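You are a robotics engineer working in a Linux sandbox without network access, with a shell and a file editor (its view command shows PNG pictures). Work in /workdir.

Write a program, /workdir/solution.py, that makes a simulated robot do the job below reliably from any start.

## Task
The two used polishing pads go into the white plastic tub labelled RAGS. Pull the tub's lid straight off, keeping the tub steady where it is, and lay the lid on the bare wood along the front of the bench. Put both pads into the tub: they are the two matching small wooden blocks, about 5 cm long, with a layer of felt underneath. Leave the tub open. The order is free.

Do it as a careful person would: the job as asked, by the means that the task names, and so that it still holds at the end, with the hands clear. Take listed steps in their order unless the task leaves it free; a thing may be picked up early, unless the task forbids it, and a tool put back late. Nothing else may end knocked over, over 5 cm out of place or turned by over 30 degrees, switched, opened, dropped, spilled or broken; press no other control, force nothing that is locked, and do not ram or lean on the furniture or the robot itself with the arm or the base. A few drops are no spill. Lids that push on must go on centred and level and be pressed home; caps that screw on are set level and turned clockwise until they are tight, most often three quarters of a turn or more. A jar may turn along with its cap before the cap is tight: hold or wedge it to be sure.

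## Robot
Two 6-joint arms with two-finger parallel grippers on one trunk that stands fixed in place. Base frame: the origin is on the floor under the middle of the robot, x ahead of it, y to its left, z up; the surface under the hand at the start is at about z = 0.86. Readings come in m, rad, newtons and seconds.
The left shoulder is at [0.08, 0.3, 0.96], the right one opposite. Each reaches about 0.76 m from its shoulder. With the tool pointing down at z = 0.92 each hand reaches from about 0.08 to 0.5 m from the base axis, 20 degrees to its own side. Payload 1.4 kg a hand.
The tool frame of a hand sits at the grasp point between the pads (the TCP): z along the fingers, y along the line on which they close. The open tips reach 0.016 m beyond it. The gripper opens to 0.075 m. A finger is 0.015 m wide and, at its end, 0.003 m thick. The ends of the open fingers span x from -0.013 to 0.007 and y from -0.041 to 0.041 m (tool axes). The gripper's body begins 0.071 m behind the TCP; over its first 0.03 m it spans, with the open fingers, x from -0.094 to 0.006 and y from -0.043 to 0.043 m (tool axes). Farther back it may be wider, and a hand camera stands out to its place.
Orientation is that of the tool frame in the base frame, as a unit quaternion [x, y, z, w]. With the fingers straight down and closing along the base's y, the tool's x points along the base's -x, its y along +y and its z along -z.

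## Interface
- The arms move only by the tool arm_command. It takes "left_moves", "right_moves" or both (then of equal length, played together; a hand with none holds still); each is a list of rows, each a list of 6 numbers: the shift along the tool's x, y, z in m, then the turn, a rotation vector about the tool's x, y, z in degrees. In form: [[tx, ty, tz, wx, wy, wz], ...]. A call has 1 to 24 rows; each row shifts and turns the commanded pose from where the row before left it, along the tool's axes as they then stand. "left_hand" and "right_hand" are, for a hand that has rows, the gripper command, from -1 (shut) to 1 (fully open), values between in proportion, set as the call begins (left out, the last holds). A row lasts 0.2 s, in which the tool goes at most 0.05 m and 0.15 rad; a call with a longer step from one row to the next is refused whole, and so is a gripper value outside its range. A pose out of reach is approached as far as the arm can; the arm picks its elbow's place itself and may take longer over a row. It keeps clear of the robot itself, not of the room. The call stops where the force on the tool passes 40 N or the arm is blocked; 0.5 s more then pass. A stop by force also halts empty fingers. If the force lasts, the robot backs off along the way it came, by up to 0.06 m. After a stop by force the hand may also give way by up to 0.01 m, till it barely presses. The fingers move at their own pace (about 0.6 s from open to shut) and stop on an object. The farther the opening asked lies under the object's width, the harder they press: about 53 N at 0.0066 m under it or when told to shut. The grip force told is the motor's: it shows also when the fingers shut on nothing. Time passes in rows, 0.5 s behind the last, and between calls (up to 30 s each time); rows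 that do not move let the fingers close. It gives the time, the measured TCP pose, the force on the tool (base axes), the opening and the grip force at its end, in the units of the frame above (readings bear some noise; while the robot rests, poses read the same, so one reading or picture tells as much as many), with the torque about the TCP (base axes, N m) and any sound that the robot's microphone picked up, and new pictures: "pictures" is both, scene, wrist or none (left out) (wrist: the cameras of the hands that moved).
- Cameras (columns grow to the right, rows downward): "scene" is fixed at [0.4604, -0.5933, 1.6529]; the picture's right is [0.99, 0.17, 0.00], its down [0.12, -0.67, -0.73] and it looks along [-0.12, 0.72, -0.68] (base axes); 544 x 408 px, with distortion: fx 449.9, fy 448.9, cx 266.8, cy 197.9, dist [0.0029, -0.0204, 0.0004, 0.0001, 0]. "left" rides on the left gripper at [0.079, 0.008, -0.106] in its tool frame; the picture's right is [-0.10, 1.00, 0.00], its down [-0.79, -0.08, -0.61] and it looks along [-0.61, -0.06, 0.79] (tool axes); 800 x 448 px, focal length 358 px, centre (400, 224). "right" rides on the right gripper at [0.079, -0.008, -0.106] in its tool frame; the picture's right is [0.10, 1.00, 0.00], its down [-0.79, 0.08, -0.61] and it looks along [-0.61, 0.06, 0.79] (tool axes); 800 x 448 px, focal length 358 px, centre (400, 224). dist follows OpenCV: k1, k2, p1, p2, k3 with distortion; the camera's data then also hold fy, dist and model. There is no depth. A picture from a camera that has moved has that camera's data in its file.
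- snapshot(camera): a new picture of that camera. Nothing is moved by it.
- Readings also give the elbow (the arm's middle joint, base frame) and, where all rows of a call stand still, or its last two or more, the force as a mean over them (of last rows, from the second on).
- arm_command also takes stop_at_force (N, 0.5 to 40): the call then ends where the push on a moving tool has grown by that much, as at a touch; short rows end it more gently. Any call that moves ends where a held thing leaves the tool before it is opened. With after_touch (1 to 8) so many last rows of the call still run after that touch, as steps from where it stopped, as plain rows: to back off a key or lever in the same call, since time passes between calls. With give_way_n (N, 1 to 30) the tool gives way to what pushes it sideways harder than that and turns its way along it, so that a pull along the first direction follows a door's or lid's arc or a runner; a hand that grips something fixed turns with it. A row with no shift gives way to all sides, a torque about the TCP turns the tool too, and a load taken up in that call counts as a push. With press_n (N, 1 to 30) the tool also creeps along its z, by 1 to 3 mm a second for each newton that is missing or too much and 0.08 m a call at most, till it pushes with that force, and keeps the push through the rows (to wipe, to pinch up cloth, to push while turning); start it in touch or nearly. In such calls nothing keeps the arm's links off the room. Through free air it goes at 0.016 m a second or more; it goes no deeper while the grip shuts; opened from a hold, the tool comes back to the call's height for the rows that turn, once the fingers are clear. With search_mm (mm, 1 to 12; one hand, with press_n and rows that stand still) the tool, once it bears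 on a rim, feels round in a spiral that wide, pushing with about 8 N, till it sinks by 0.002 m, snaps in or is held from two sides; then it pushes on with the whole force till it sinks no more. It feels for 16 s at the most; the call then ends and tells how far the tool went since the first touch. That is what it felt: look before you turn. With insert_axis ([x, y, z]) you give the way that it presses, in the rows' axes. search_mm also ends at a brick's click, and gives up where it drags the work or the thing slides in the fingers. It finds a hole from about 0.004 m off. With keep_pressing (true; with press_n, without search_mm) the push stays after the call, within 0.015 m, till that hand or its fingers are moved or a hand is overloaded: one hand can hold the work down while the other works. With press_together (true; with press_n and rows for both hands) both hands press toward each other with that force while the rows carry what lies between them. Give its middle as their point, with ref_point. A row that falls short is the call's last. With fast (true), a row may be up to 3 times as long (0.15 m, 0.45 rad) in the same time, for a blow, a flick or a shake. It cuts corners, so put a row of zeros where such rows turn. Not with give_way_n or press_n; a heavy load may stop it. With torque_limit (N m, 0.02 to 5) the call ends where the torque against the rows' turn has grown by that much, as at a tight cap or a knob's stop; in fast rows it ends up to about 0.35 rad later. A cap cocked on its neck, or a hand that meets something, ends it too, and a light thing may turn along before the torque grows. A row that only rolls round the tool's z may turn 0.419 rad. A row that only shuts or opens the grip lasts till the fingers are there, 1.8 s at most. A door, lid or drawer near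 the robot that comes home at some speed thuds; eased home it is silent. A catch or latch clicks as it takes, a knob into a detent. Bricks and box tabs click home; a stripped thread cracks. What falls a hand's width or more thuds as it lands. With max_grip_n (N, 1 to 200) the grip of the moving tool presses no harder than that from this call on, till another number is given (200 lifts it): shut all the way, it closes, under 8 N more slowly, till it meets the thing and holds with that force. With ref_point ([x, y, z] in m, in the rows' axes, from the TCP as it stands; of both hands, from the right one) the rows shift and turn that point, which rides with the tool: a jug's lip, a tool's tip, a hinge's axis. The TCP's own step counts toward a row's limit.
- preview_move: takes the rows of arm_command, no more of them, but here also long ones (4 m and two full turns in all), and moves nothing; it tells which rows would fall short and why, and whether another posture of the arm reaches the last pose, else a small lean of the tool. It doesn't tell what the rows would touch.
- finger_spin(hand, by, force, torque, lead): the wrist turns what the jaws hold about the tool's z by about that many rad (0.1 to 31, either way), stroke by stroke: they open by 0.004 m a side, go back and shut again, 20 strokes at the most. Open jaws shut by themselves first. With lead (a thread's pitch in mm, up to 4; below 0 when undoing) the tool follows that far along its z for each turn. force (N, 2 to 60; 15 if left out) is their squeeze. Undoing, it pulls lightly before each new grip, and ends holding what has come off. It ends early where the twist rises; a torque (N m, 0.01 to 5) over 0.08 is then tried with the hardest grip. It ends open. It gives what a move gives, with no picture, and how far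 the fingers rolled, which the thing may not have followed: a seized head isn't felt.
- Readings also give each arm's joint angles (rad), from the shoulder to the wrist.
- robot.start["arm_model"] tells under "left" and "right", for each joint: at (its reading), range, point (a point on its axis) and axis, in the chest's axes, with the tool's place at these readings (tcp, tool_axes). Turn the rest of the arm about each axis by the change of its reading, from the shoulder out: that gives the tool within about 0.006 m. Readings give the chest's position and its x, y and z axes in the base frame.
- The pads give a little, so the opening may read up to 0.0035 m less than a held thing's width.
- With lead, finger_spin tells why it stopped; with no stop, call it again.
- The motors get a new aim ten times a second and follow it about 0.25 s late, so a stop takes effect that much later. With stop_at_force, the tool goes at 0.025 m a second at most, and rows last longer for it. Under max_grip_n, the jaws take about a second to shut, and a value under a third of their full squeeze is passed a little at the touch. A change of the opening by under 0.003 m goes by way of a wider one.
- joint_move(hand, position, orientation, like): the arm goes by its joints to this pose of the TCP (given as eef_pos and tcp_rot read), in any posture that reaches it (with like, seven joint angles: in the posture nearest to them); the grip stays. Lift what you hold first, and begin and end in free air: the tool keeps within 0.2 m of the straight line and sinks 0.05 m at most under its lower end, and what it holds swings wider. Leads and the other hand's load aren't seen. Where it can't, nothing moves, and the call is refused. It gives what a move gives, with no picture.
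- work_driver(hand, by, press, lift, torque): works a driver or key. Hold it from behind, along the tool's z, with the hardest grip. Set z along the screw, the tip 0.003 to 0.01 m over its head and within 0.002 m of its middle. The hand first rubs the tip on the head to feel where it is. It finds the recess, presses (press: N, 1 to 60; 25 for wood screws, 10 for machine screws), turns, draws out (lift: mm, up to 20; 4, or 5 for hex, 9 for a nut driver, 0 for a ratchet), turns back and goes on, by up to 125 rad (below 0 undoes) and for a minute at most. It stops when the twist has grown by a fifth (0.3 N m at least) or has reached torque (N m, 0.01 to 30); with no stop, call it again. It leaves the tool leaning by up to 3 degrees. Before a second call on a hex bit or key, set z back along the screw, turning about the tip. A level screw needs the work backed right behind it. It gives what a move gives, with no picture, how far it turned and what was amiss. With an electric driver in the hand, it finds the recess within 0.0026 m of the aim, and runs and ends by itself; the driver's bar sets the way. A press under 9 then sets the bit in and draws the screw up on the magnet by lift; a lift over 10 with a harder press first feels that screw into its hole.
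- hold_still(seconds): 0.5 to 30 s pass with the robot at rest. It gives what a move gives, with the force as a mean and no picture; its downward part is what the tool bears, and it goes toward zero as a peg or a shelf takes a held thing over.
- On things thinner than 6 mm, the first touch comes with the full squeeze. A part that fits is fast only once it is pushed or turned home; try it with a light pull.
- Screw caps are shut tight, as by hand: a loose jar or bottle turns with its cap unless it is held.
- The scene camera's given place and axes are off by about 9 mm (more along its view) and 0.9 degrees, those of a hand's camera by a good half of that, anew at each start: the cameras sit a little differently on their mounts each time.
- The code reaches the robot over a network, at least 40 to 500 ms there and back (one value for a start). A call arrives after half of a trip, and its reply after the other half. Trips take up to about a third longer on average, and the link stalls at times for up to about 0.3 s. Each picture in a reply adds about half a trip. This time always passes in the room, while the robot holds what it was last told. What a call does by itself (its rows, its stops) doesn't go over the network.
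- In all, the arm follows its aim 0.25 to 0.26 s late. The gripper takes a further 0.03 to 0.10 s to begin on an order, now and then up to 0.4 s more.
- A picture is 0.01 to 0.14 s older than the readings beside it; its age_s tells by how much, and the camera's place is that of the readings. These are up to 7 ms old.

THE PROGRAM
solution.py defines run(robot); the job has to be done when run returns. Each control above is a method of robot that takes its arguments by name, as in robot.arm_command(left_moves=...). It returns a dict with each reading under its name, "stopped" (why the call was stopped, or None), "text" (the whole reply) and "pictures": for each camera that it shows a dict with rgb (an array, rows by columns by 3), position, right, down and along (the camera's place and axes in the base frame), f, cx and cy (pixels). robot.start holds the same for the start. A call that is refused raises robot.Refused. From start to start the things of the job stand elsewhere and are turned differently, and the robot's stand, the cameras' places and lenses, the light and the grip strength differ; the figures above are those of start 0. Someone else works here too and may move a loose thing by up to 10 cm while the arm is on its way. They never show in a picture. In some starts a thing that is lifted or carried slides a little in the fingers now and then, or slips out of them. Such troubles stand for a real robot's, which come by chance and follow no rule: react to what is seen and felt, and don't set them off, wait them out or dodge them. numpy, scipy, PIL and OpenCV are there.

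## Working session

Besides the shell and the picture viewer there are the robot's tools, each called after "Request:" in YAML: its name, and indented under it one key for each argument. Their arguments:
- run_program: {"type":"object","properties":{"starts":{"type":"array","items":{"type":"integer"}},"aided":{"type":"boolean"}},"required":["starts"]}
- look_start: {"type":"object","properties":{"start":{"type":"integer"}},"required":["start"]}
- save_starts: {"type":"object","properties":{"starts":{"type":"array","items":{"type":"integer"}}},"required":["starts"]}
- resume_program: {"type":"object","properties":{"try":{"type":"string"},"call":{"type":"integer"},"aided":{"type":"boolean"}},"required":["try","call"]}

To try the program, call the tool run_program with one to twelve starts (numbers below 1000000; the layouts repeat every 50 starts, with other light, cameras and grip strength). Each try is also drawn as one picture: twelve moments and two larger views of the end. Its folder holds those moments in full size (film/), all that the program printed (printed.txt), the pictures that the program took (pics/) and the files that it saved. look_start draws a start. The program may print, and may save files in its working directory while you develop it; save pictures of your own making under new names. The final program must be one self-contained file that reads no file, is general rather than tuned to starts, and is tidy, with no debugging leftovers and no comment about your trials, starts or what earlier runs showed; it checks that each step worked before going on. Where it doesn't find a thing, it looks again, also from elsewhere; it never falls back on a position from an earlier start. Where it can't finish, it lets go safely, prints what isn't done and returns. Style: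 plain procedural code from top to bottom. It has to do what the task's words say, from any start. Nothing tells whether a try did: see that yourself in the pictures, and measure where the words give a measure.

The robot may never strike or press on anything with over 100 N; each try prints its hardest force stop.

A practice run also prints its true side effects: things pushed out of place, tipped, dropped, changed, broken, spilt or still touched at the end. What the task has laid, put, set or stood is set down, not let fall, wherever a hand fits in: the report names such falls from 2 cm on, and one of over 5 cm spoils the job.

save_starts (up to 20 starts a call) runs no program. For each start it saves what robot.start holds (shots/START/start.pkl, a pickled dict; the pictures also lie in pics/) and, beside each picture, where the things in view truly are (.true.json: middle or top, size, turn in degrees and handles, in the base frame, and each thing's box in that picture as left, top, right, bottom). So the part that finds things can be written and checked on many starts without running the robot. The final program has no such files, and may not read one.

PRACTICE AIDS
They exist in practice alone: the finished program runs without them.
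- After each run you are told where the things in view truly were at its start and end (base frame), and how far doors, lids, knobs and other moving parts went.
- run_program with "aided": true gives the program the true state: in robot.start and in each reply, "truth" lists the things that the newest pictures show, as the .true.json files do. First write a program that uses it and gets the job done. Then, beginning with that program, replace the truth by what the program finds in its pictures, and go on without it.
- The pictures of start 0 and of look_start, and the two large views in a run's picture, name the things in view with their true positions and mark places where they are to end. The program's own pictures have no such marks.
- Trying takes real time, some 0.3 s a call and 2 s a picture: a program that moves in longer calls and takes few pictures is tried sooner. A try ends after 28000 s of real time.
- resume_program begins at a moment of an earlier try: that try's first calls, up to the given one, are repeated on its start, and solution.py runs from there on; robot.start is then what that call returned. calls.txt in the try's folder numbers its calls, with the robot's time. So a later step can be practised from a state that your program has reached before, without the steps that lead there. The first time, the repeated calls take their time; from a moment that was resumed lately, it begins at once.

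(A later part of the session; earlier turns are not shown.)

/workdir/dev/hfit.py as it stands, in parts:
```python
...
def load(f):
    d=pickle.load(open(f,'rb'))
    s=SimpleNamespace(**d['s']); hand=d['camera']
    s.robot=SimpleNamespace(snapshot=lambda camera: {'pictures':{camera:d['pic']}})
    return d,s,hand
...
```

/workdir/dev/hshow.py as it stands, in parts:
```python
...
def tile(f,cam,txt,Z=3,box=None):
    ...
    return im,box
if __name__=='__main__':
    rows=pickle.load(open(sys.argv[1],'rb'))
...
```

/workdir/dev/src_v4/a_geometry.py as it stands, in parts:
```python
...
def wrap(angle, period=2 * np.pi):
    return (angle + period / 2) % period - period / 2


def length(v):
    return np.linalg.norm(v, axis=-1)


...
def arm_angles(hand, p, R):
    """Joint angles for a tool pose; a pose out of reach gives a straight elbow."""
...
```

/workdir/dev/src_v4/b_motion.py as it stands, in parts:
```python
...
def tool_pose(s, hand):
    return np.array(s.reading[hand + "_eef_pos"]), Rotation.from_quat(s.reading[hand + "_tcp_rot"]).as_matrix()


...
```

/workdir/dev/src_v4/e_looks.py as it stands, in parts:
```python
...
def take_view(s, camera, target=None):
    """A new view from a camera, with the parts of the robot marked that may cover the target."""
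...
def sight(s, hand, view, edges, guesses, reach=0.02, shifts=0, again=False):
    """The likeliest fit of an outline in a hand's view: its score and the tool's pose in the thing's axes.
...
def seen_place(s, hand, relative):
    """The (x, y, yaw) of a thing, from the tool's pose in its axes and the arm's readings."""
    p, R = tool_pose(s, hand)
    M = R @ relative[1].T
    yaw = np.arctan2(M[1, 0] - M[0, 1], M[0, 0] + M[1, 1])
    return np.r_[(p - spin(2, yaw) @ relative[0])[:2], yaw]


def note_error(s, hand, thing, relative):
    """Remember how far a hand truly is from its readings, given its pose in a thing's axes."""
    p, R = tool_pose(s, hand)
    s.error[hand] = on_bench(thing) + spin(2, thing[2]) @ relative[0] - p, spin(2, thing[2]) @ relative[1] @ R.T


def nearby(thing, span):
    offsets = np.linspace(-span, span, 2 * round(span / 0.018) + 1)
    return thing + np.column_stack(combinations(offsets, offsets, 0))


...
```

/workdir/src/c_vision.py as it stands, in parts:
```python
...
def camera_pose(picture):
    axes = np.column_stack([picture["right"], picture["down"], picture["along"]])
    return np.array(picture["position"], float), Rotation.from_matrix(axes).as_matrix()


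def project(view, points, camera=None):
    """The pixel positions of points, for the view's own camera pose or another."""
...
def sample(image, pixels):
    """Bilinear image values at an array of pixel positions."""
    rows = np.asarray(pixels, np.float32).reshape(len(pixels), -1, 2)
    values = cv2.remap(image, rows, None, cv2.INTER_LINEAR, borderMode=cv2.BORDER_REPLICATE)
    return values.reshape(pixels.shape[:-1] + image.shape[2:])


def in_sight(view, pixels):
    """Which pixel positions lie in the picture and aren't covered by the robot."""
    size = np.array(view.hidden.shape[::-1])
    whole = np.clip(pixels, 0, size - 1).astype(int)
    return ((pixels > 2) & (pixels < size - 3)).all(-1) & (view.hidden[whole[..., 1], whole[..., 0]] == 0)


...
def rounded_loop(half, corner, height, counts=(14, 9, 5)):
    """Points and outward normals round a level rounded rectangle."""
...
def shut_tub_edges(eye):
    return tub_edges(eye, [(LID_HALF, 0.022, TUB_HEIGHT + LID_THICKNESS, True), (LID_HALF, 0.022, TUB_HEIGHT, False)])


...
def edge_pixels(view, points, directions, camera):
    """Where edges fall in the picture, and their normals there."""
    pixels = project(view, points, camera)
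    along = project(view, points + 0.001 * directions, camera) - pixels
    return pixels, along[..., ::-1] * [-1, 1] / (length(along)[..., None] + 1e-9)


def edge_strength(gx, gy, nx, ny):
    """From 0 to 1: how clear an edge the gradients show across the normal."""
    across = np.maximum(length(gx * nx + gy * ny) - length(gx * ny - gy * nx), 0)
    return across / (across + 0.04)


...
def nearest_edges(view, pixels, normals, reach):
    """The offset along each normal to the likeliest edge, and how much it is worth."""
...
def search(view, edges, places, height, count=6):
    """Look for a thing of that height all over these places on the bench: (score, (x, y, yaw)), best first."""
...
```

View /workdir/dev/hshow.png

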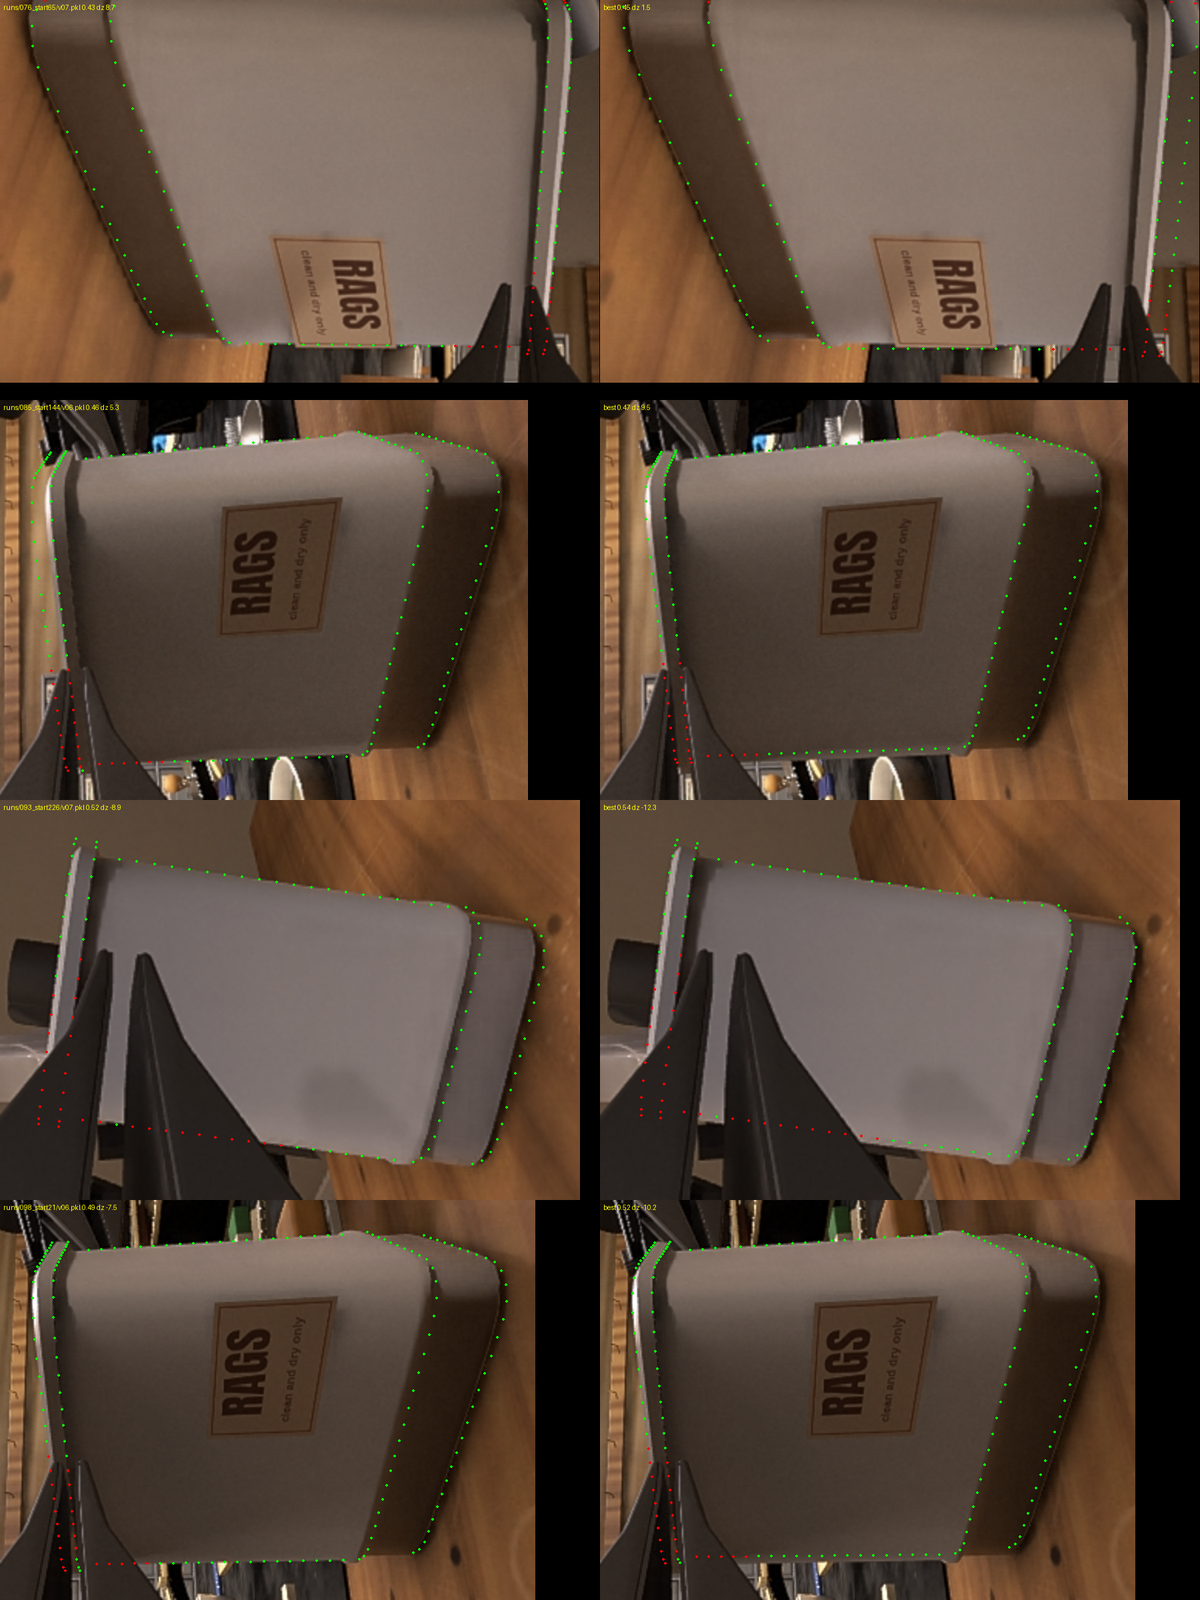

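```bash
cd /workdir && cat > dev/hcache.py <<'E'
import sys,pickle
sys.path.insert(0,'/workdir/dev')
from hfit import *
def views(rows):
    for r in rows:
        d,s,hand=load(r[0]); yield r,d,s,hand,S.take_view(s,hand,d['target'])
E
cat > dev/hres.py <<'E'
from hcache import *
rows=pickle.load(open('/workdir/dev/hall.pkl','rb'))
import os; os.chdir('/workdir')
seen=set(); out={k:[] for k in ('top','bot','band','foot','flank')}
loops={'top':(S.LID_HALF,0.022,0.157),'bot':(S.LID_HALF,0.022,0.15),'band':((0.0646,0.0462),0.0178,0.0232),'foot':((0.0622,0.0452),0.018,0)}
lens=set()
for r,d,s,hand,view in views(rows):
    lens.add((round(float(view.focal[0])),tuple(view.lens)))
    sc,cam=max([(r[3],r[4])]+r[5],key=lambda x:x[0])
    if sc<0.55: continue
    def res(P,D,N):
        px,n=S.edge_pixels(view,P,D,cam); ok=S.in_sight(view,px)
        off,w=S.nearest_edges(view,px,n,5)
        g=((S.project(view,P+0.001*N,cam)-px)*n).sum(1)
        return off,w*ok,g
    for k,(h,c,z) in loops.items():
        P,N=S.rounded_loop(h,c,z,(14,9,8)); D=np.cross(S.UP,N)
        vis=((cam[0]-P)*N).sum(1)>0.01
        off,w,g=res(P,D,np.tile(S.UP,(len(P),1))); _,_,g2=res(P,D,N)
        for i in np.where(vis&(w>0.3))[0]: out[k].append((i%(len(P)//2),off[i],g[i],g2[i],w[i]))
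    pts,N=S.rounded_loop((0.0628,0.0452),0.012,0,(1,1,30)); eye=cam[0]
    b=S.wrap(np.arctan2(*(pts-eye)[:,1::-1].T)-np.arctan2(-eye[1],-eye[0]))
    for fl in (b.argmin(),b.argmax()):
        H=np.linspace(0.03,0.142,20); P=pts[fl]+np.outer(H,S.UP); NN=np.tile(N[fl],(20,1))
        off,w,g=res(P,np.tile(S.UP,(20,1)),NN)
        a=np.degrees(np.arctan2(abs(N[fl][1]),abs(N[fl][0])))
        for i in np.where(w>0.3)[0]: out['flank'].append((a,H[i],off[i]/g[i]))
print(lens)
for k in loops:
    A=np.array(out[k]); print(k,len(A))
    print('  up mm ',' '.join(f'{np.median(A[A[:,0]==i,1]/A[A[:,0]==i,2]):5.1f}' if (A[:,0]==i).sum()>3 else '    -' for i in range(39)))
A=np.array(out['flank'])
for a0 in range(0,90,10):
    print('flank normal',a0,' '.join(f"{np.median(A[m,2]):5.1f}({m.sum():3d})" if (m:=(A[:,0]>=a0)&(A[:,0]<a0+10)&(A[:,1]>=h0)&(A[:,1]<h0+0.029)).sum()>3 else '      -   ' for h0 in (0.029,0.058,0.087,0.116)))
E
cd dev && python3 hres.py
```

```text
{(358, (0, 0))}
top 2547
  up mm   -0.0   0.0   0.1   0.2   0.2   0.1  -0.0  -0.1  -0.0   0.0   0.0   0.0   0.0   0.0   0.0   0.1   0.1   0.1   0.1   0.1   0.0  -0.0  -0.2  -0.1   0.1   0.2   0.2   0.1   0.0  -0.1  -0.1   0.0  -0.1  -0.0   0.0   0.0   0.0   0.0  -0.0
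bot 2528
  up mm   -0.1  -0.1   0.1  -0.0   0.0  -0.1  -0.1  -0.2  -0.1  -0.1  -0.1  -0.1  -0.1  -0.0  -0.0  -0.0  -0.0  -0.0  -0.0  -0.0  -0.0  -0.1  -0.1  -0.1  -0.1  -0.1  -0.1  -0.1  -0.1  -0.2  -0.2  -0.1  -0.1  -0.1  -0.1  -0.0  -0.1  -0.1  -0.1
band 2819
  up mm    0.3   0.2  -0.1  -0.2  -0.4  -0.0   0.4   0.7   0.4   0.2   0.1   0.1   0.1   0.1   0.1   0.0   0.0   0.0   0.1   0.1   0.2   0.5   0.7   0.7  -0.1  -0.5  -0.3  -0.2   0.2   0.3   0.2   0.1   0.2   0.2   0.2   0.2   0.1   0.1   0.2
foot 2710
  up mm    0.2   0.1  -0.2  -0.2  -0.4   0.1   0.3   0.4   0.1  -0.1  -0.3  -0.3  -0.2  -0.2  -0.2  -0.2  -0.2  -0.2  -0.2  -0.2  -0.2   0.1   0.7   0.2   0.0  -0.4  -0.3  -0.2   0.1   0.3   0.1  -0.1  -0.0  -0.1  -0.1  -0.1  -0.1  -0.1   0.0
flank normal 0  -0.2( 15)   0.0( 15)   0.1( 15)  -0.1( 15)
flank normal 10   0.1( 45)   0.0( 45)   0.1( 45)   0.0( 45)
flank normal 20   0.4( 55)   0.1( 55)  -0.0( 51)   0.2(  7)
flank normal 30   0.5( 50)   0.2( 45)  -0.1( 39)       -   
flank normal 40   1.2(157)   1.1(158)   1.0(102)   0.6(  9)
flank normal 50   0.2( 21)   0.6( 10)   0.2( 13)       -   
flank normal 60   0.0( 84)  -0.1( 82)   0.2( 74)   0.2( 28)
flank normal 70   0.1(249)  -0.1(248)   0.0(240)   0.0(243)
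flank normal 80   1.4( 10)   0.3( 10)   0.1( 10)  -0.1( 10)
```

```bash
cd /workdir && cat > dev/hbrim.py <<'E'
from hcache import *
import os; os.chdir('/workdir')
rows=pickle.load(open('dev/hall.pkl','rb'))
RISES=np.arange(-0.012,0.0121,0.0005)
def profile(view,cam):
    P,N=S.rounded_loop(S.LID_HALF,0.022,S.TUB_HEIGHT,(42,27,10))
    to=cam[0]-P
    facing=(to*N).sum(1)>0.3*S.length(to)
    P,D=P[facing],np.cross(S.UP,N[facing])
    H=np.arange(-0.012,0.0191,0.0005)
    px,n=S.edge_pixels(view,P+H[:,None,None]*S.UP,D,cam)
    ok=S.in_sight(view,px)
    st=S.edge_strength(S.sample(view.gx,px),S.sample(view.gy,px),n[...,:1],n[...,1:])
    return (st*ok).sum(1)/(ok.sum(1)+4),ok.sum(1)
if __name__=='__main__':
    res=[]
    for r,d,s,hand,view in views(rows):
        p,n=profile(view,r[4]); pair=p[:-14]+p[14:]
        i=pair.argmax(); far=np.abs(np.arange(len(pair))-i)>6
        res.append((r[0],r[2],RISES[i]*1000,pair[i],pair[24],pair[far].max(),n[24],p))
    pickle.dump(res,open('dev/hbrim.pkl','wb'))
    print(np.unique([round(x[2],1) for x in res],return_counts=True))
    for x in res:
        if abs(x[2])>1.2: print(x[0][5:],'P' if x[1] else '-',f'rise {x[2]:.1f} best {x[3]:.2f} at0 {x[4]:.2f} rival {x[5]:.2f} n {x[6]}')
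    print('margin',np.percentile([x[3]-x[5] for x in res],[0,2,5,10,25,50]).round(2))
E
cd dev && python3 hbrim.py
```

```text
(array([-7. , -5. , -4.5, -3.5, -2. , -0.5,  0. ,  0.5,  1.5,  2. ,  2.5,
        4.5,  6.5,  7. ,  7.5]), array([  1,  11,   1,   1,   1,   4, 168,   2,   2,   7,   1,   4,   3,
         2,   4]))
113_start246/v07.pkl P rise -7.0 best 1.28 at0 0.70 rival 0.70 n 20
113_start296/v07.pkl P rise -5.0 best 1.28 at0 0.62 rival 1.14 n 10
110_start12/v06.pkl - rise 4.5 best 1.48 at0 1.00 rival 1.05 n 19
110_start258/v06.pkl P rise -5.0 best 1.34 at0 1.06 rival 1.06 n 30
076_start108/v06.pkl - rise 2.0 best 1.41 at0 1.18 rival 1.13 n 26
076_start122/v06.pkl - rise 2.0 best 1.39 at0 1.15 rival 1.17 n 23
076_start82/v06.pkl - rise 2.5 best 1.28 at0 1.10 rival 0.99 n 23
077_start172/v06.pkl - rise 6.5 best 1.22 at0 1.16 rival 1.16 n 23
079_start94/v06.pkl P rise -5.0 best 1.33 at0 1.25 rival 1.25 n 38
079_start94/v12.pkl P rise 7.5 best 1.24 at0 0.96 rival 0.98 n 32
079_start94/v24.pkl - rise -3.5 best 1.35 at0 0.90 rival 0.93 n 21
079_start94/v25.pkl P rise -2.0 best 1.28 at0 1.26 rival 1.25 n 25
085_start144/v06.pkl P rise -5.0 best 1.34 at0 1.13 rival 1.13 n 31
085_start144/v19.pkl - rise -5.0 best 1.13 at0 1.02 rival 1.02 n 29
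085_start144/v20.pkl P rise -5.0 best 1.30 at0 1.11 rival 1.13 n 18
085_start21/v13.pkl - rise 7.5 best 1.51 at0 1.40 rival 1.40 n 57
085_start21/v18.pkl P rise -5.0 best 1.20 at0 0.96 rival 1.04 n 39
085_start21/v19.pkl - rise 7.5 best 1.39 at0 0.92 rival 0.92 n 18
085_start21/v25.pkl - rise 7.5 best 1.33 at0 0.94 rival 0.94 n 18
085_start24/v06.pkl - rise -5.0 best 1.37 at0 1.13 rival 1.13 n 20
085_start9/v06.pkl - rise 7.0 best 1.54 at0 0.99 rival 1.13 n 21
086_start21/v06.pkl P rise -4.5 best 1.43 at0 1.22 rival 1.22 n 33
086_start9/v06.pkl - rise 6.5 best 1.56 at0 1.09 rival 1.23 n 34
086_start94/v06.pkl P rise -5.0 best 1.33 at0 1.21 rival 1.22 n 36
087_start1/v06.pkl P rise 1.5 best 1.47 at0 1.24 rival 1.21 n 33
087_start9/v07.pkl - rise 7.0 best 1.55 at0 1.04 rival 1.11 n 22
090_start21/v07.pkl - rise 2.0 best 1.48 at0 1.40 rival 0.87 n 35
093_start222/v06.pkl - rise 4.5 best 1.14 at0 1.08 rival 1.08 n 17
098_start217/v06.pkl - rise 2.0 best 1.37 at0 1.32 rival 1.31 n 60
098_start222/v06.pkl - rise 2.0 best 1.25 at0 1.07 rival 1.04 n 16
098_start72/v06.pkl - rise 2.0 best 1.32 at0 1.19 rival 1.12 n 23
099_start217/v06.pkl - rise 4.5 best 1.52 at0 1.34 rival 1.34 n 67
100_start222/v06.pkl - rise 4.5 best 1.13 at0 1.06 rival 1.06 n 16
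101_start1/v06.pkl P rise 2.0 best 1.48 at0 1.24 rival 1.20 n 34
102_start21/v06.pkl P rise -5.0 best 1.38 at0 1.20 rival 1.20 n 38
102_start217/v06.pkl - rise 1.5 best 1.39 at0 1.25 rival 1.33 n 62
102_start222/v06.pkl - rise 6.5 best 1.32 at0 1.03 rival 1.03 n 18
102_start226/v07.pkl P rise -5.0 best 1.17 at0 0.56 rival 0.75 n 13
margin [0.03 0.06 0.08 0.15 0.26 0.46]
```

```bash
cd /workdir && cat > dev/hbshow.py <<'E'
from hcache import *
from PIL import Image, ImageDraw
import os; os.chdir('/workdir')
rows={r[0]:r for r in pickle.load(open('dev/hall.pkl','rb'))}
res=[x for x in pickle.load(open('dev/hbrim.pkl','rb')) if abs(x[2])>1.2]
def tile(f,cam,rise,txt):
    d,s,hand=load(f); view=S.take_view(s,hand,d['target'])
    P,N=S.rounded_loop(S.LID_HALF,0.022,S.TUB_HEIGHT,(14,9,3)); to=cam[0]-P; P=P[(to*N).sum(1)>0.3*S.length(to)]
    px=S.project(view,P+0.0035*S.UP,cam); ok=S.in_sight(view,px); c=px[ok][np.argsort(px[ok][:,1])[-min(4,ok.sum())]]
    box=np.round([c[0]-32,c[1]-50,c[0]+32,c[1]+30]).astype(int); Z=4
    a=d['pic']['rgb'].astype(float); im=Image.fromarray(np.clip(a*1.3,0,255).astype(np.uint8)).crop(tuple(box)).resize((64*Z,80*Z),Image.BICUBIC); dr=ImageDraw.Draw(im)
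    for h,col in ((0,(255,0,0)),(rise/1000,(0,255,0))):
        for z in (0,0.007):
            for u in S.project(view,P+(h+z)*S.UP,cam):
                x,y=(u+0.5-box[:2])*Z; y+=6*(col[0]>0); dr.ellipse([x-2,y-2,x+2,y+2],fill=col)
    dr.text((3,3),txt,fill=(255,255,0)); return im
for k in range(0,len(res),21):
    m=Image.new('RGB',(256*7,320*3))
    for i,x in enumerate(res[k:k+21]):
        m.paste(tile(x[0],rows[x[0]][4],x[2],f"{x[0][5:-4]} {'P' if x[1] else '-'} {x[2]:.1f}"),((i%7)*256,(i//7)*320))
    m.save(f'dev/hb{k//21}.png')
E
cd dev && python3 hbshow.py
```

```text
(no output)
```

View /workdir/dev/hb0.png

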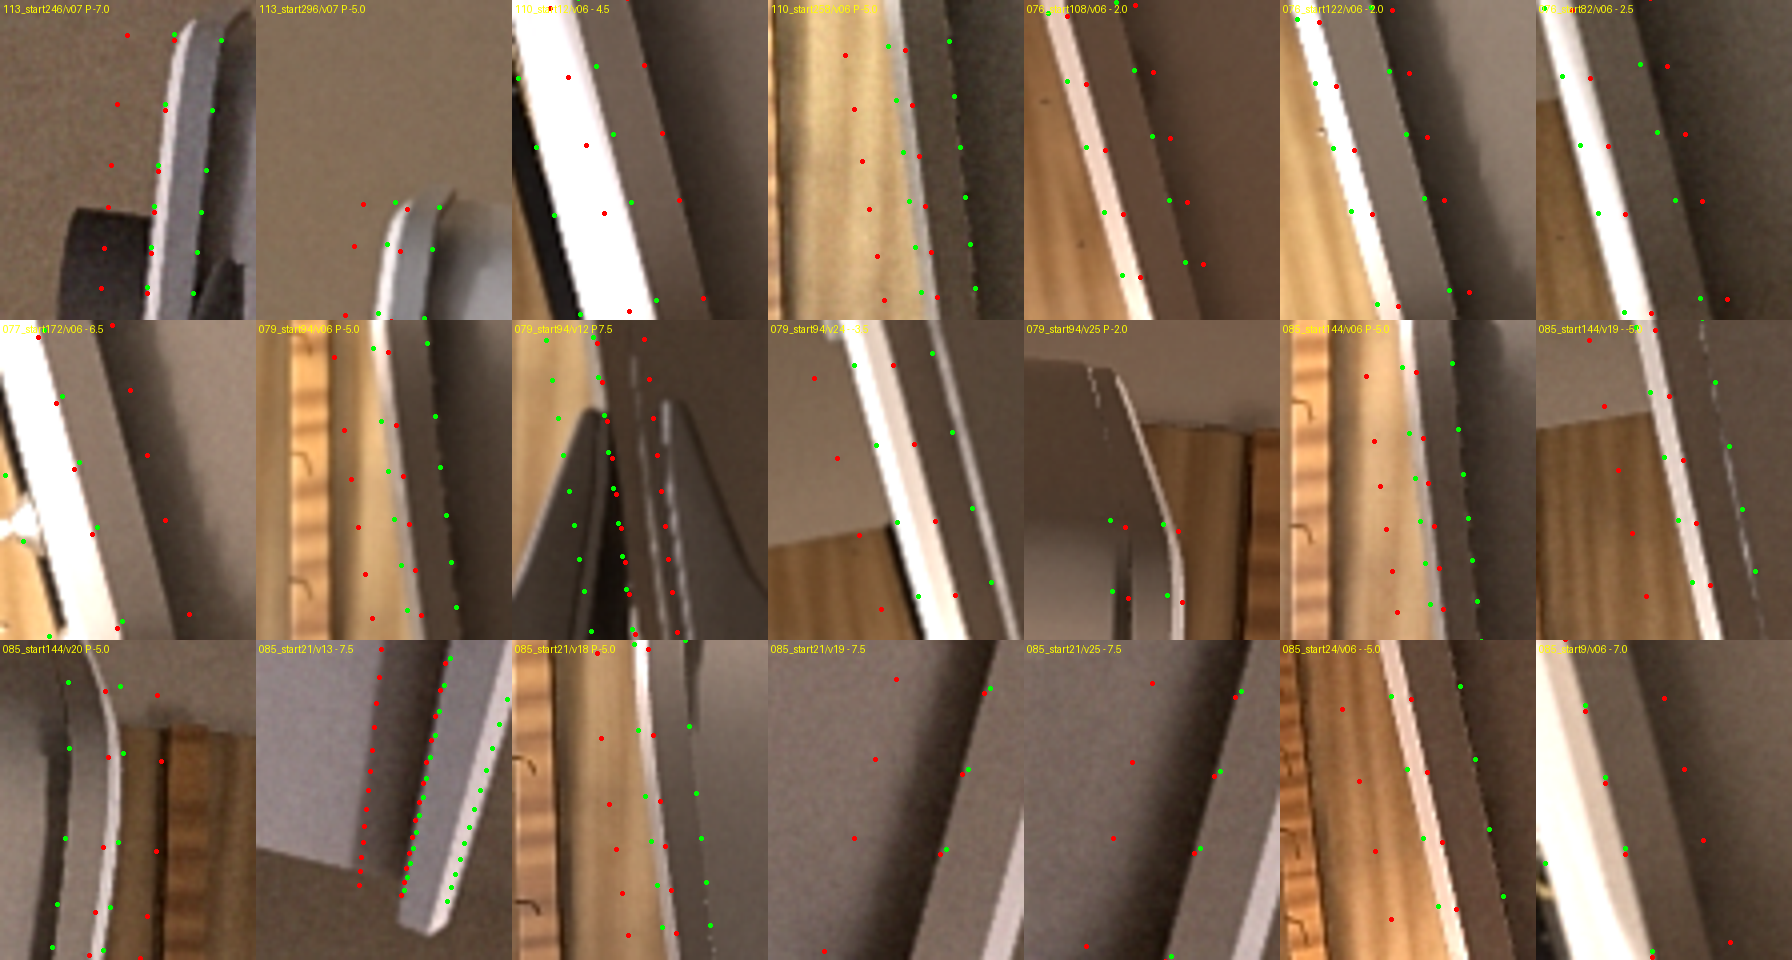

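View /workdir/dev/hb1.png

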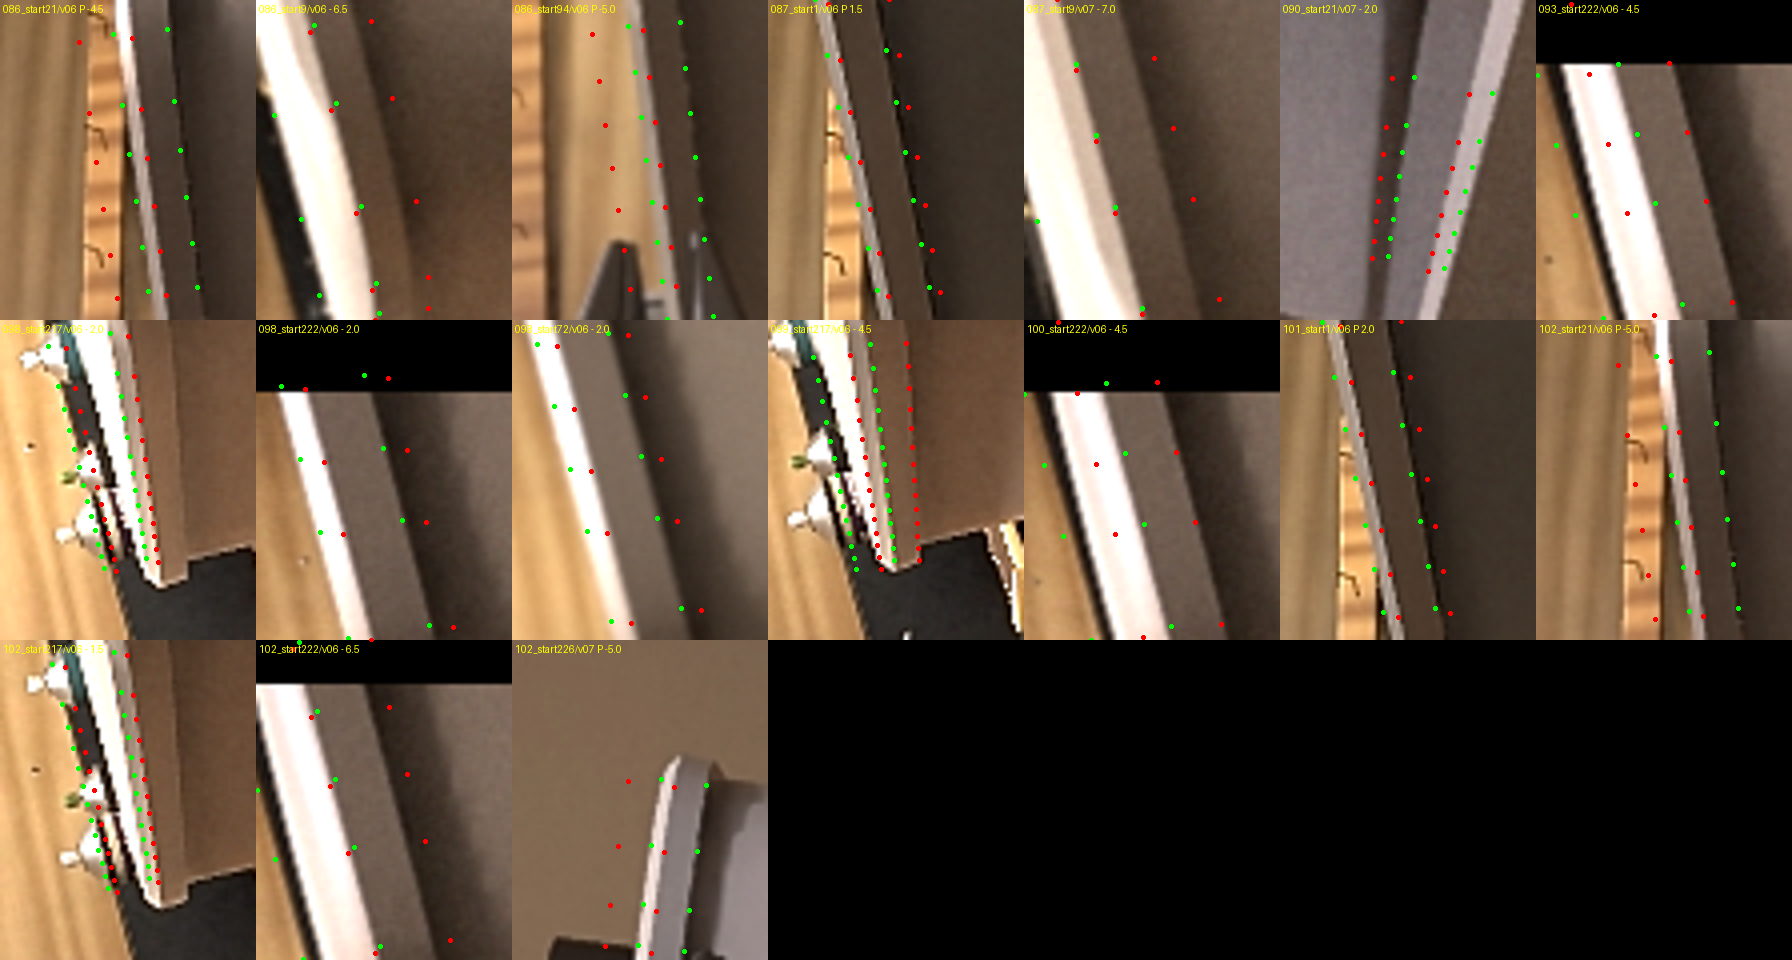

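```bash
cd /workdir && cat > dev/hpop.py <<'E'
import pickle,re,os,numpy as np
res=pickle.load(open('dev/hbrim.pkl','rb'))
R=np.arange(-12,12.1,0.5)
rows=[]
for f,pr,rise,_,_,_,n,p in res:
    t=p[:-14]+p[14:]+p[10:-4]; i=t.argmax(); far=np.abs(np.arange(len(t))-i)>6
    if not pr: continue
    L=open(os.path.dirname(f)+'/log.txt').read().splitlines()
    k=[j for j,l in enumerate(L) if os.path.basename(f)[:3]+' sight' in l][0]
    tries=0; pop=None
    for j in range(k,len(L)):
        if 'draw_lid' in L[j] or 'SETBACK' in L[j] or 'look_for' in L[j]: break
        m=re.search(r'grip \w+ ([\d.]+) -> ([\d.]+) \S+ true tcp \[(.*)\]',L[j])
        if m and m.group(1)=='0.011': tries+=1
        if m and 'pop' in L[j-1] and '!' in L[j-1]:
            pop=(float(m.group(3).split()[2])+float(m.group(2))/2+0.003-1.01)*1000, m.group(1); break
    rows.append((f[5:],rise,R[i],t[i],t[i]-t[far].max(),tries,pop))
print(len(rows))
for r in rows:
    if abs(r[1])>1.2 or abs(r[2])>1.2 or r[5]!=1 or r[4]<0.15: print(r[0],f'pair {r[1]:.1f} triple {r[2]:.1f} score {r[3]:.2f} margin {r[4]:.2f} tries {r[5]} pop',r[6] and (round(r[6][0],1),r[6][1]))
a=np.array([(r[2],r[6][0]) for r in rows if r[6]])
print('top at pop, rise 0:',np.sort(a[np.abs(a[:,0])<1.2,1]).round(0))
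print('corrected others:',np.sort((a[:,1]-a[:,0])[np.abs(a[:,0])>1.2]).round(0))
E
python3 dev/hpop.py
```

```text
106
113_start246/v07.pkl pair -7.0 triple -7.0 score 1.89 margin 0.77 tries 2 pop (-2.7, '0.015')
113_start296/v07.pkl pair -5.0 triple -5.0 score 1.89 margin 0.30 tries 1 pop (-4.7, '0.015')
113_start46/v07.pkl pair 0.0 triple 0.0 score 2.51 margin 0.69 tries 2 pop (-1.3, '0.015')
110_start12/v07.pkl pair 0.0 triple 0.0 score 2.32 margin 0.63 tries 2 pop (0.5, '0.011')
110_start215/v07.pkl pair 0.0 triple 0.0 score 2.43 margin 0.72 tries 2 pop (0.6, '0.019')
110_start258/v06.pkl pair -5.0 triple -5.0 score 2.14 margin 0.76 tries 2 pop (-3.6, '0.011')
110_start271/v07.pkl pair 0.0 triple 0.0 score 2.10 margin 0.41 tries 2 pop (-1.6, '0.015')
110_start3/v06.pkl pair 0.0 triple 0.0 score 2.51 margin 0.86 tries 2 pop (0.4, '0.015')
077_start172/v07.pkl pair 0.0 triple 0.0 score 2.26 margin 0.74 tries 2 pop (2.6, '0.015')
079_start94/v06.pkl pair -5.0 triple -5.0 score 2.13 margin 0.45 tries 4 pop None
079_start94/v12.pkl pair 7.5 triple 2.5 score 1.73 margin 0.06 tries 6 pop None
079_start94/v18.pkl pair 0.0 triple -5.0 score 1.87 margin 0.17 tries 6 pop None
079_start94/v25.pkl pair -2.0 triple 0.0 score 1.91 margin 0.22 tries 1 pop (-0.5, '0.011')
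085_start0/v07.pkl pair 0.0 triple 0.0 score 2.29 margin 0.61 tries 5 pop None
085_start0/v13.pkl pair 0.0 triple 0.0 score 2.00 margin 0.99 tries 5 pop None
085_start0/v19.pkl pair 0.0 triple 0.0 score 2.19 margin 1.02 tries 5 pop None
085_start0/v25.pkl pair 0.0 triple 0.0 score 2.01 margin 0.83 tries 5 pop None
085_start144/v06.pkl pair -5.0 triple -5.0 score 2.14 margin 0.69 tries 3 pop None
085_start144/v13.pkl pair 0.0 triple -5.0 score 1.85 margin 0.34 tries 4 pop None
085_start144/v20.pkl pair -5.0 triple -5.0 score 1.95 margin 0.37 tries 1 pop (-1.5, '0.011')
085_start21/v06.pkl pair 0.0 triple 0.0 score 2.24 margin 0.71 tries 5 pop None
085_start21/v12.pkl pair -0.5 triple -5.0 score 1.99 margin 0.17 tries 2 pop None
085_start21/v18.pkl pair -5.0 triple -5.0 score 2.00 margin 0.56 tries 4 pop None
085_start21/v24.pkl pair 0.0 triple -5.0 score 1.91 margin 0.03 tries 5 pop None
085_start9/v07.pkl pair 0.0 triple 0.0 score 2.15 margin 0.67 tries 2 pop (-1.7, '0.011')
086_start21/v06.pkl pair -4.5 triple -4.5 score 2.23 margin 0.53 tries 1 pop (-4.4, '0.015')
086_start94/v06.pkl pair -5.0 triple -5.0 score 2.13 margin 0.62 tries 1 pop (-5.4, '0.015')
087_start1/v06.pkl pair 1.5 triple 2.0 score 2.28 margin 0.69 tries 1 pop (-4.5, '0.019')
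088_start1/v06.pkl pair 0.0 triple 0.0 score 2.31 margin 0.69 tries 2 pop (7.2, '0.031')
088_start21/v06.pkl pair 0.0 triple 0.0 score 2.20 margin 0.55 tries 2 pop (6.7, '0.027')
088_start5/v07.pkl pair 0.0 triple 0.0 score 2.42 margin 0.83 tries 3 pop (9.5, '0.027')
098_start1/v06.pkl pair 0.0 triple 0.0 score 2.31 margin 0.66 tries 2 pop (1.6, '0.019')
098_start139/v06.pkl pair 0.0 triple 0.0 score 2.28 margin 1.06 tries 2 pop (0.5, '0.015')
098_start215/v07.pkl pair 0.0 triple 0.0 score 2.41 margin 0.70 tries 2 pop (-0.9, '0.015')
098_start217/v07.pkl pair 0.0 triple 0.0 score 2.26 margin 0.56 tries 2 pop (0.3, '0.019')
098_start222/v07.pkl pair 0.0 triple 0.0 score 2.28 margin 0.60 tries 2 pop (0.5, '0.015')
098_start226/v07.pkl pair 0.0 triple 0.0 score 1.94 margin 0.64 tries 3 pop (4.3, '0.015')
098_start72/v07.pkl pair 0.0 triple 0.0 score 2.25 margin 0.52 tries 2 pop (1.2, '0.011')
099_start222/v07.pkl pair 0.0 triple 0.0 score 2.28 margin 0.61 tries 2 pop (0.6, '0.011')
099_start226/v07.pkl pair 0.0 triple 0.0 score 2.00 margin 0.67 tries 3 pop (6.4, '0.015')
100_start215/v07.pkl pair 0.0 triple 0.0 score 2.41 margin 0.72 tries 2 pop (1.3, '0.015')
100_start217/v07.pkl pair 0.0 triple 0.0 score 2.31 margin 0.63 tries 2 pop (-0.4, '0.011')
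100_start222/v07.pkl pair 0.0 triple 0.0 score 2.27 margin 0.60 tries 2 pop (1.2, '0.019')
100_start226/v07.pkl pair 0.0 triple 0.0 score 1.99 margin 0.65 tries 4 pop (7.7, '0.015')
101_start1/v06.pkl pair 2.0 triple 2.0 score 2.31 margin 0.74 tries 3 pop (3.5, '0.015')
101_start21/v06.pkl pair 0.0 triple 0.0 score 2.22 margin 0.64 tries 2 pop (-0.7, '0.019')
101_start226/v07.pkl pair 0.0 triple 0.0 score 2.14 margin 0.76 tries 2 pop (2.3, '0.019')
102_start1/v06.pkl pair 0.0 triple 0.0 score 2.31 margin 0.71 tries 2 pop (1.7, '0.019')
102_start21/v06.pkl pair -5.0 triple -5.0 score 2.18 margin 0.54 tries 1 pop (-5.4, '0.015')
102_start215/v07.pkl pair 0.0 triple 0.0 score 2.38 margin 0.70 tries 2 pop (0.3, '0.015')
102_start217/v07.pkl pair 0.0 triple 0.0 score 2.24 margin 0.59 tries 2 pop (-1.4, '0.011')
102_start222/v07.pkl pair 0.0 triple 0.0 score 2.26 margin 0.73 tries 2 pop (0.5, '0.015')
102_start226/v07.pkl pair -5.0 triple -5.0 score 1.74 margin 0.65 tries 2 pop (-0.5, '0.015')
top at pop, rise 0: [-10.  -8.  -6.  -5.  -5.  -3.  -2.  -2.  -2.  -2.  -1.  -1.  -1.  -1.
  -1.  -1.  -1.  -1.  -1.  -1.  -1.  -0.  -0.  -0.   0.   0.   0.   0.
   0.   0.   0.   0.   0.   0.   0.   0.   0.   0.   0.   0.   0.   0.
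   0.   0.   0.   0.   1.   1.   1.   1.   1.   1.   1.   1.   1.   1.
   1.   1.   1.   1.   1.   1.   1.   1.   1.   2.   2.   2.   2.   2.
   3.   3.   3.   3.   4.   6.   7.   7.   8.   9.]
corrected others: [-7. -0. -0.  0.  0.  1.  1.  4.  4.  5.]
```

```bash
cd /workdir && cat >> dev/hpop.py <<'E'
print()
for r in rows:
    if r[6] and abs(r[6][0]-r[2])>2.5: print('OFF',r[0],r[2],r[5],round(r[6][0],1),r[6][1])
E
python3 dev/hpop.py | grep OFF; grep -A22 "loosen_lid$" runs/100_start226/log.txt | cut -c1-200 | head -50; grep "sight\|plan" runs/100_start226/log.txt | head -7
```

```text
OFF 113_start246/v07.pkl -7.0 2 -2.7 0.015
OFF 076_start65/v07.pkl 0.0 1 3.1 0.02
OFF 077_start114/v07.pkl 0.0 1 2.6 0.011
OFF 077_start172/v07.pkl 0.0 2 2.6 0.015
OFF 085_start144/v20.pkl -5.0 1 -1.5 0.011
OFF 087_start0/v07.pkl 0.0 1 -6.4 0.011
OFF 087_start1/v06.pkl 2.0 1 -4.5 0.019
OFF 087_start21/v06.pkl 0.0 1 -9.6 0.015
OFF 087_start3/v06.pkl 0.0 1 -5.4 0.019
OFF 087_start9/v08.pkl 0.0 1 -7.5 0.011
OFF 088_start1/v06.pkl 0.0 2 7.2 0.031
OFF 088_start21/v06.pkl 0.0 2 6.7 0.027
OFF 088_start5/v07.pkl 0.0 3 9.5 0.027
OFF 090_start21/v06.pkl 0.0 1 -4.7 0.019
OFF 093_start226/v07.pkl 0.0 1 2.6 0.031
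OFF 098_start226/v07.pkl 0.0 3 4.3 0.015
OFF 099_start226/v07.pkl 0.0 3 6.4 0.015
OFF 100_start226/v07.pkl 0.0 4 7.7 0.015
OFF 101_start215/v07.pkl 0.0 1 -2.6 0.019
OFF 102_start226/v07.pkl -5.0 2 -0.5 0.015
[17 t=36] loosen_lid
[19 t=42]   settle 2 {'right': array([ 0., -1., -0.]), 'left': array([ 1., -0.,  0.])}
[20 t=44]   settle 1 {'right': array([-1.,  0., -1.]), 'left': array([ 0.,  1., -1.])}
[21 t=45]   press {'left': array([ 0.2, -0.3, -0.4]), 'right': array([-2.2,  2.5, -0.3])} {'left': array([-0.,  3.,  0.]), 'right': array([ 0., -3.,  1.])}
[22 t=47]   press {'left': array([ 0.3, -0.5, -0.7]), 'right': array([-3.5,  3.6, -0. ])} {'left': array([-3.,  6.,  3.]), 'right': array([ 3., -5.,  0.])}
[23 t=48]   grip right 0.011 -> 0.0108 0.2 true tcp [0.536 0.058 0.992]
[24 t=50]   grip right 0.015 -> 0.0146 0.0 true tcp [0.536 0.058 0.994]
[25 t=51]   grip right 0.019 -> 0.0187 0.1 true tcp [0.536 0.057 0.994]
[26 t=52]   press {'left': array([ 0.5, -0.1, -0.5]), 'right': array([-1.5,  1. ,  2.4])} {'left': array([-2.,  2., -1.]), 'right': array([ 0., -1., -0.])}
[27 t=54]   press {'left': array([ 0.3,  0.6, -0.4]), 'right': array([ 1. , -0.4,  1.6])} {'left': array([ 2.,  1., -1.]), 'right': array([-0., -1.,  1.])}
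[29 t=56]   grip right 0.004 -> 0.0034 0.0 true tcp [0.543 0.047 0.992]
[31 t=59]   settle 2 {'right': array([-0., -1.,  1.]), 'left': array([-0.,  0., -1.])}
[32 t=60]   settle 1 {'right': array([ 0., -1., -1.]), 'left': array([1., 0., 2.])}
[33 t=62]   press {'left': array([ 0.2, -0.3, -0.4]), 'right': array([-2. ,  1.8,  0.3])} {'left': array([-1.,  3.,  2.]), 'right': array([ 4., -1., -2.])}
[34 t=64]   press {'left': array([ 0. , -0.5, -1.3]), 'right': array([-3.1,  3. ,  0.6])} {'left': array([-2.,  7.,  0.]), 'right': array([ 6., -5., -1.])}
[35 t=65]   grip right 0.011 -> 0.011 0.1 true tcp [0.537 0.055 0.998]
[36 t=66]   grip right 0.015 -> 0.0149 0.2 true tcp [0.537 0.055 0.999]
[37 t=67]   grip right 0.019 -> 0.0187 0.0 true tcp [0.538 0.055 1.   ]
[38 t=69]   press {'left': array([ 0. ,  0. , -1.4]), 'right': array([-0.8,  0.3,  3.9])} {'left': array([ 0.,  1., -0.]), 'right': array([ 3., -2., -1.])}
[39 t=71]   press {'left': array([ 0.5,  0.8, -1.3]), 'right': array([ 1.2, -0.9,  2.4])} {'left': array([ 0., -1., -2.]), 'right': array([-3., -2.,  1.])}
[41 t=73]   grip right 0.004 -> 0.0038 0.2 true tcp [0.543 0.048 0.998]
[44 t=76]   settle 3 {'right': array([-1., -1., -1.]), 'left': array([ 0., -0.,  1.])}
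[46 t=79]   settle 2 {'right': array([ 1., -1., -3.]), 'left': array([-1., -1., -1.])}
--
[93 t=132] loosen_lid
[96 t=137]   settle 3 {'right': array([-1., -0.,  0.]), 'left': array([ 1.,  0., -1.])}
[98 t=138]   settle 1 {'right': array([-1., -0.,  0.]), 'left': array([-0.,  2., -0.])}
[100 t=140]   press {'left': array([ 0.1, -0.2, -0.3]), 'right': array([-1.8,  1.6,  0.5])} {'left': array([-2.,  2.,  0.]), 'right': array([ 3., -3., -0.])}
[101 t=142]   grip right 0.011 -> 0.0108 0.2 true tcp [0.538 0.055 0.994]
[103 t=144]   press {'left': array([ 0.2,  0.4, -0.3]), 'right': array([-0.9,  0.2,  1.8])} {'left': array([-3.,  1., -0.]), 'right': array([ 2., -0., -0.])}
[104 t=146]   press {'left': array([ 0.5,  2.1, -0.3]), 'right': array([ 0.6, -0.9,  0.5])} {'left': array([-1., -1.,  0.]), 'right': array([-1., -0.,  0.])}
[105 t=146]   after loosen_lid ite tub:[0.51, 0.126, 0.935]y-57t0 tub lid:[0.479, 0.163, 1.014]y-59t0 oil pad:[0.569, -0.152, 0.874]y164t0 wax pad:[0.433, -0.142, 0.874]y-105t0 w [0.0043, 0.0108]
[106 t=147]   grip right 0.004 -> 0.0038 0.0 true tcp [0.541 0.052 0.992]
[107 t=147] push_lid_back
[108 t=149]   settle 1 {'left': array([-0., -0., -0.])}
[111 t=152]   settle 2 {'left': array([-0., -0.,  0.])}
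[113 t=155]   settle 1 {'left': array([1., 1., 1.])}
[115 t=156]   settle 1 {'left': array([-0.,  2.,  0.])}
[118 t=160]   settle 2 {'left': array([-1., -0., -0.])}
[120 t=162]   settle 1 {'left': array([1., 1., 0.])}
[122 t=164]   settle 1 {'left': array([0., 0., 1.])}
[124 t=165]   settle 1 {'left': array([-1., -0., -1.])}
[126 t=165]   after push_lid_back ite tub:[0.512, 0.124, 0.935]y-58t0 tub lid:[0.499, 0.114, 1.014]y-66t0 oil pad:[0.569, -0.152, 0.874]y164t0 wax pad:[0.433, -0.142, 0.874]y-105t0 w [0.0043, 0.0038]
[127 t=168] lid_juts_out
[129 t=171]   settle 1 {'right': array([ 1.,  1., -0.])}
[131 t=173]   settle 1 {'right': array([ 0.,  0., -1.])}
[133 t=176]   grip right 0 -> 0.0 38.5 true tcp [0.543 0.039 1.014]
[7 t=12]   v03 sight right shut_tub_edges score 0.56 h 0.224 at [0.504 0.132 2.052] vs truth [-3.  5.] -0deg dz 5.2 tilt 3.4 (1.9s)
[7 t=12]   plan 2.78 right {'right': (118, 'skew', -25, 'pitch', -0.06, 'roll', -1, 'shift', 0.0, 'half', 0.064), 'left': (-62, 'skew', 12, 'pitch', -0.0, 'roll', -1, 'shift', -0.0, 'half', 0.064)}
[11 t=27]   v04 sight left shut_tub_edges score 0.55 h 0.133 at [0.505 0.126 2.018] vs truth [-2. -1.] -2deg dz 1.9 tilt 6.7 (3.2s)
[12 t=27]   v05 sight right shut_tub_edges score 0.60 h 0.134 at [0.506 0.126 2.017] vs truth [-1. -1.] -2deg dz -4.4 tilt 3.2 (2.7s)
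[15 t=36]   v06 sight left shut_tub_edges score 0.54 h 0.129 at [0.507 0.127 2.008] vs truth [0. 0.] -3deg dz 0.4 tilt 7.6 (0.7s)
[16 t=36]   v07 sight right shut_tub_edges score 0.54 h 0.135 at [0.503 0.127 2.039] vs truth [-4. -0.] -1deg dz -6.2 tilt 3.7 (0.6s)
```

```bash
cd /workdir && cat > dev/h296.py <<'E'
from hcache import *
import os,json; os.chdir('/workdir')
from PIL import Image, ImageDraw
from scipy.spatial.transform import Rotation
def pic(f):
    p=json.load(open(f+'.json')); p['rgb']=np.array(Image.open(f+'.png').convert('RGB')); return p
ims=[]
riv=None
for n,v,span in (('015','v05',0.054),('019','v07',0.018)):
    d,s,hand=load(f'runs/113_start296/{v}.pkl')
    new=pic(f'runs/112_start296/pics/{n}_right')
    t0,R0=S.camera_pose(d['pic']); t1,R1=S.camera_pose(new); p,R=S.tool_pose(s,hand)
    M=R1@R0.T; p1=t1+M@(p-t0); Rn=M@R
    print('reading aided',p.round(4),'unaided',p1.round(4))
    s.reading=dict(s.reading); s.reading['right_eef_pos']=p1; s.reading['right_tcp_rot']=Rotation.from_matrix(Rn).as_quat()
    s.reading['right_joint angles']=S.arm_angles(hand,p1,Rn)
    d['pic']=new
    s.robot=SimpleNamespace(snapshot=lambda camera: {'pictures':{camera:new}})
    if riv: s.rival_fits=riv[0]; s.error[hand]=riv[1]
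    view=S.take_view(s,hand,d['target'])
    score,rel=S.sight(s,hand,view,S.shut_tub_edges,S.nearby(s.tub,span),0.028,again=bool(riv))
    S.note_error(s,hand,s.tub,rel); riv=s.rival_fits,s.error[hand]
    cam=rel[0]+rel[1]@s.mount[hand][0], rel[1]@s.mount[hand][1]
    print(n,score,dz(s,hand,cam),S.seen_place(s,hand,rel))
    im=new['rgb'].copy()
    for u in S.project(view,S.shut_tub_edges(cam[0])[0],cam): cv2.circle(im,tuple(int(round(x)) for x in u),1,(0,255,0),-1)
    ims.append(im[60:340,300:660])
Image.fromarray(np.hstack(ims)).resize((1440,560),Image.BICUBIC).save('dev/h296.png')
E
cd dev && python3 h296.py
```

```text
reading aided [ 0.6273 -0.0156  0.9872] unaided [ 0.6302 -0.0139  1.0087]
015 0.5587524406420804 9.257031246437064 [0.58132402 0.15892815 1.81066114]
reading aided [0.6504 0.0128 0.9915] unaided [0.6441 0.0152 1.0035]
019 0.5504771722638525 7.507375428253749 [0.58223929 0.15509577 1.85973454]
```

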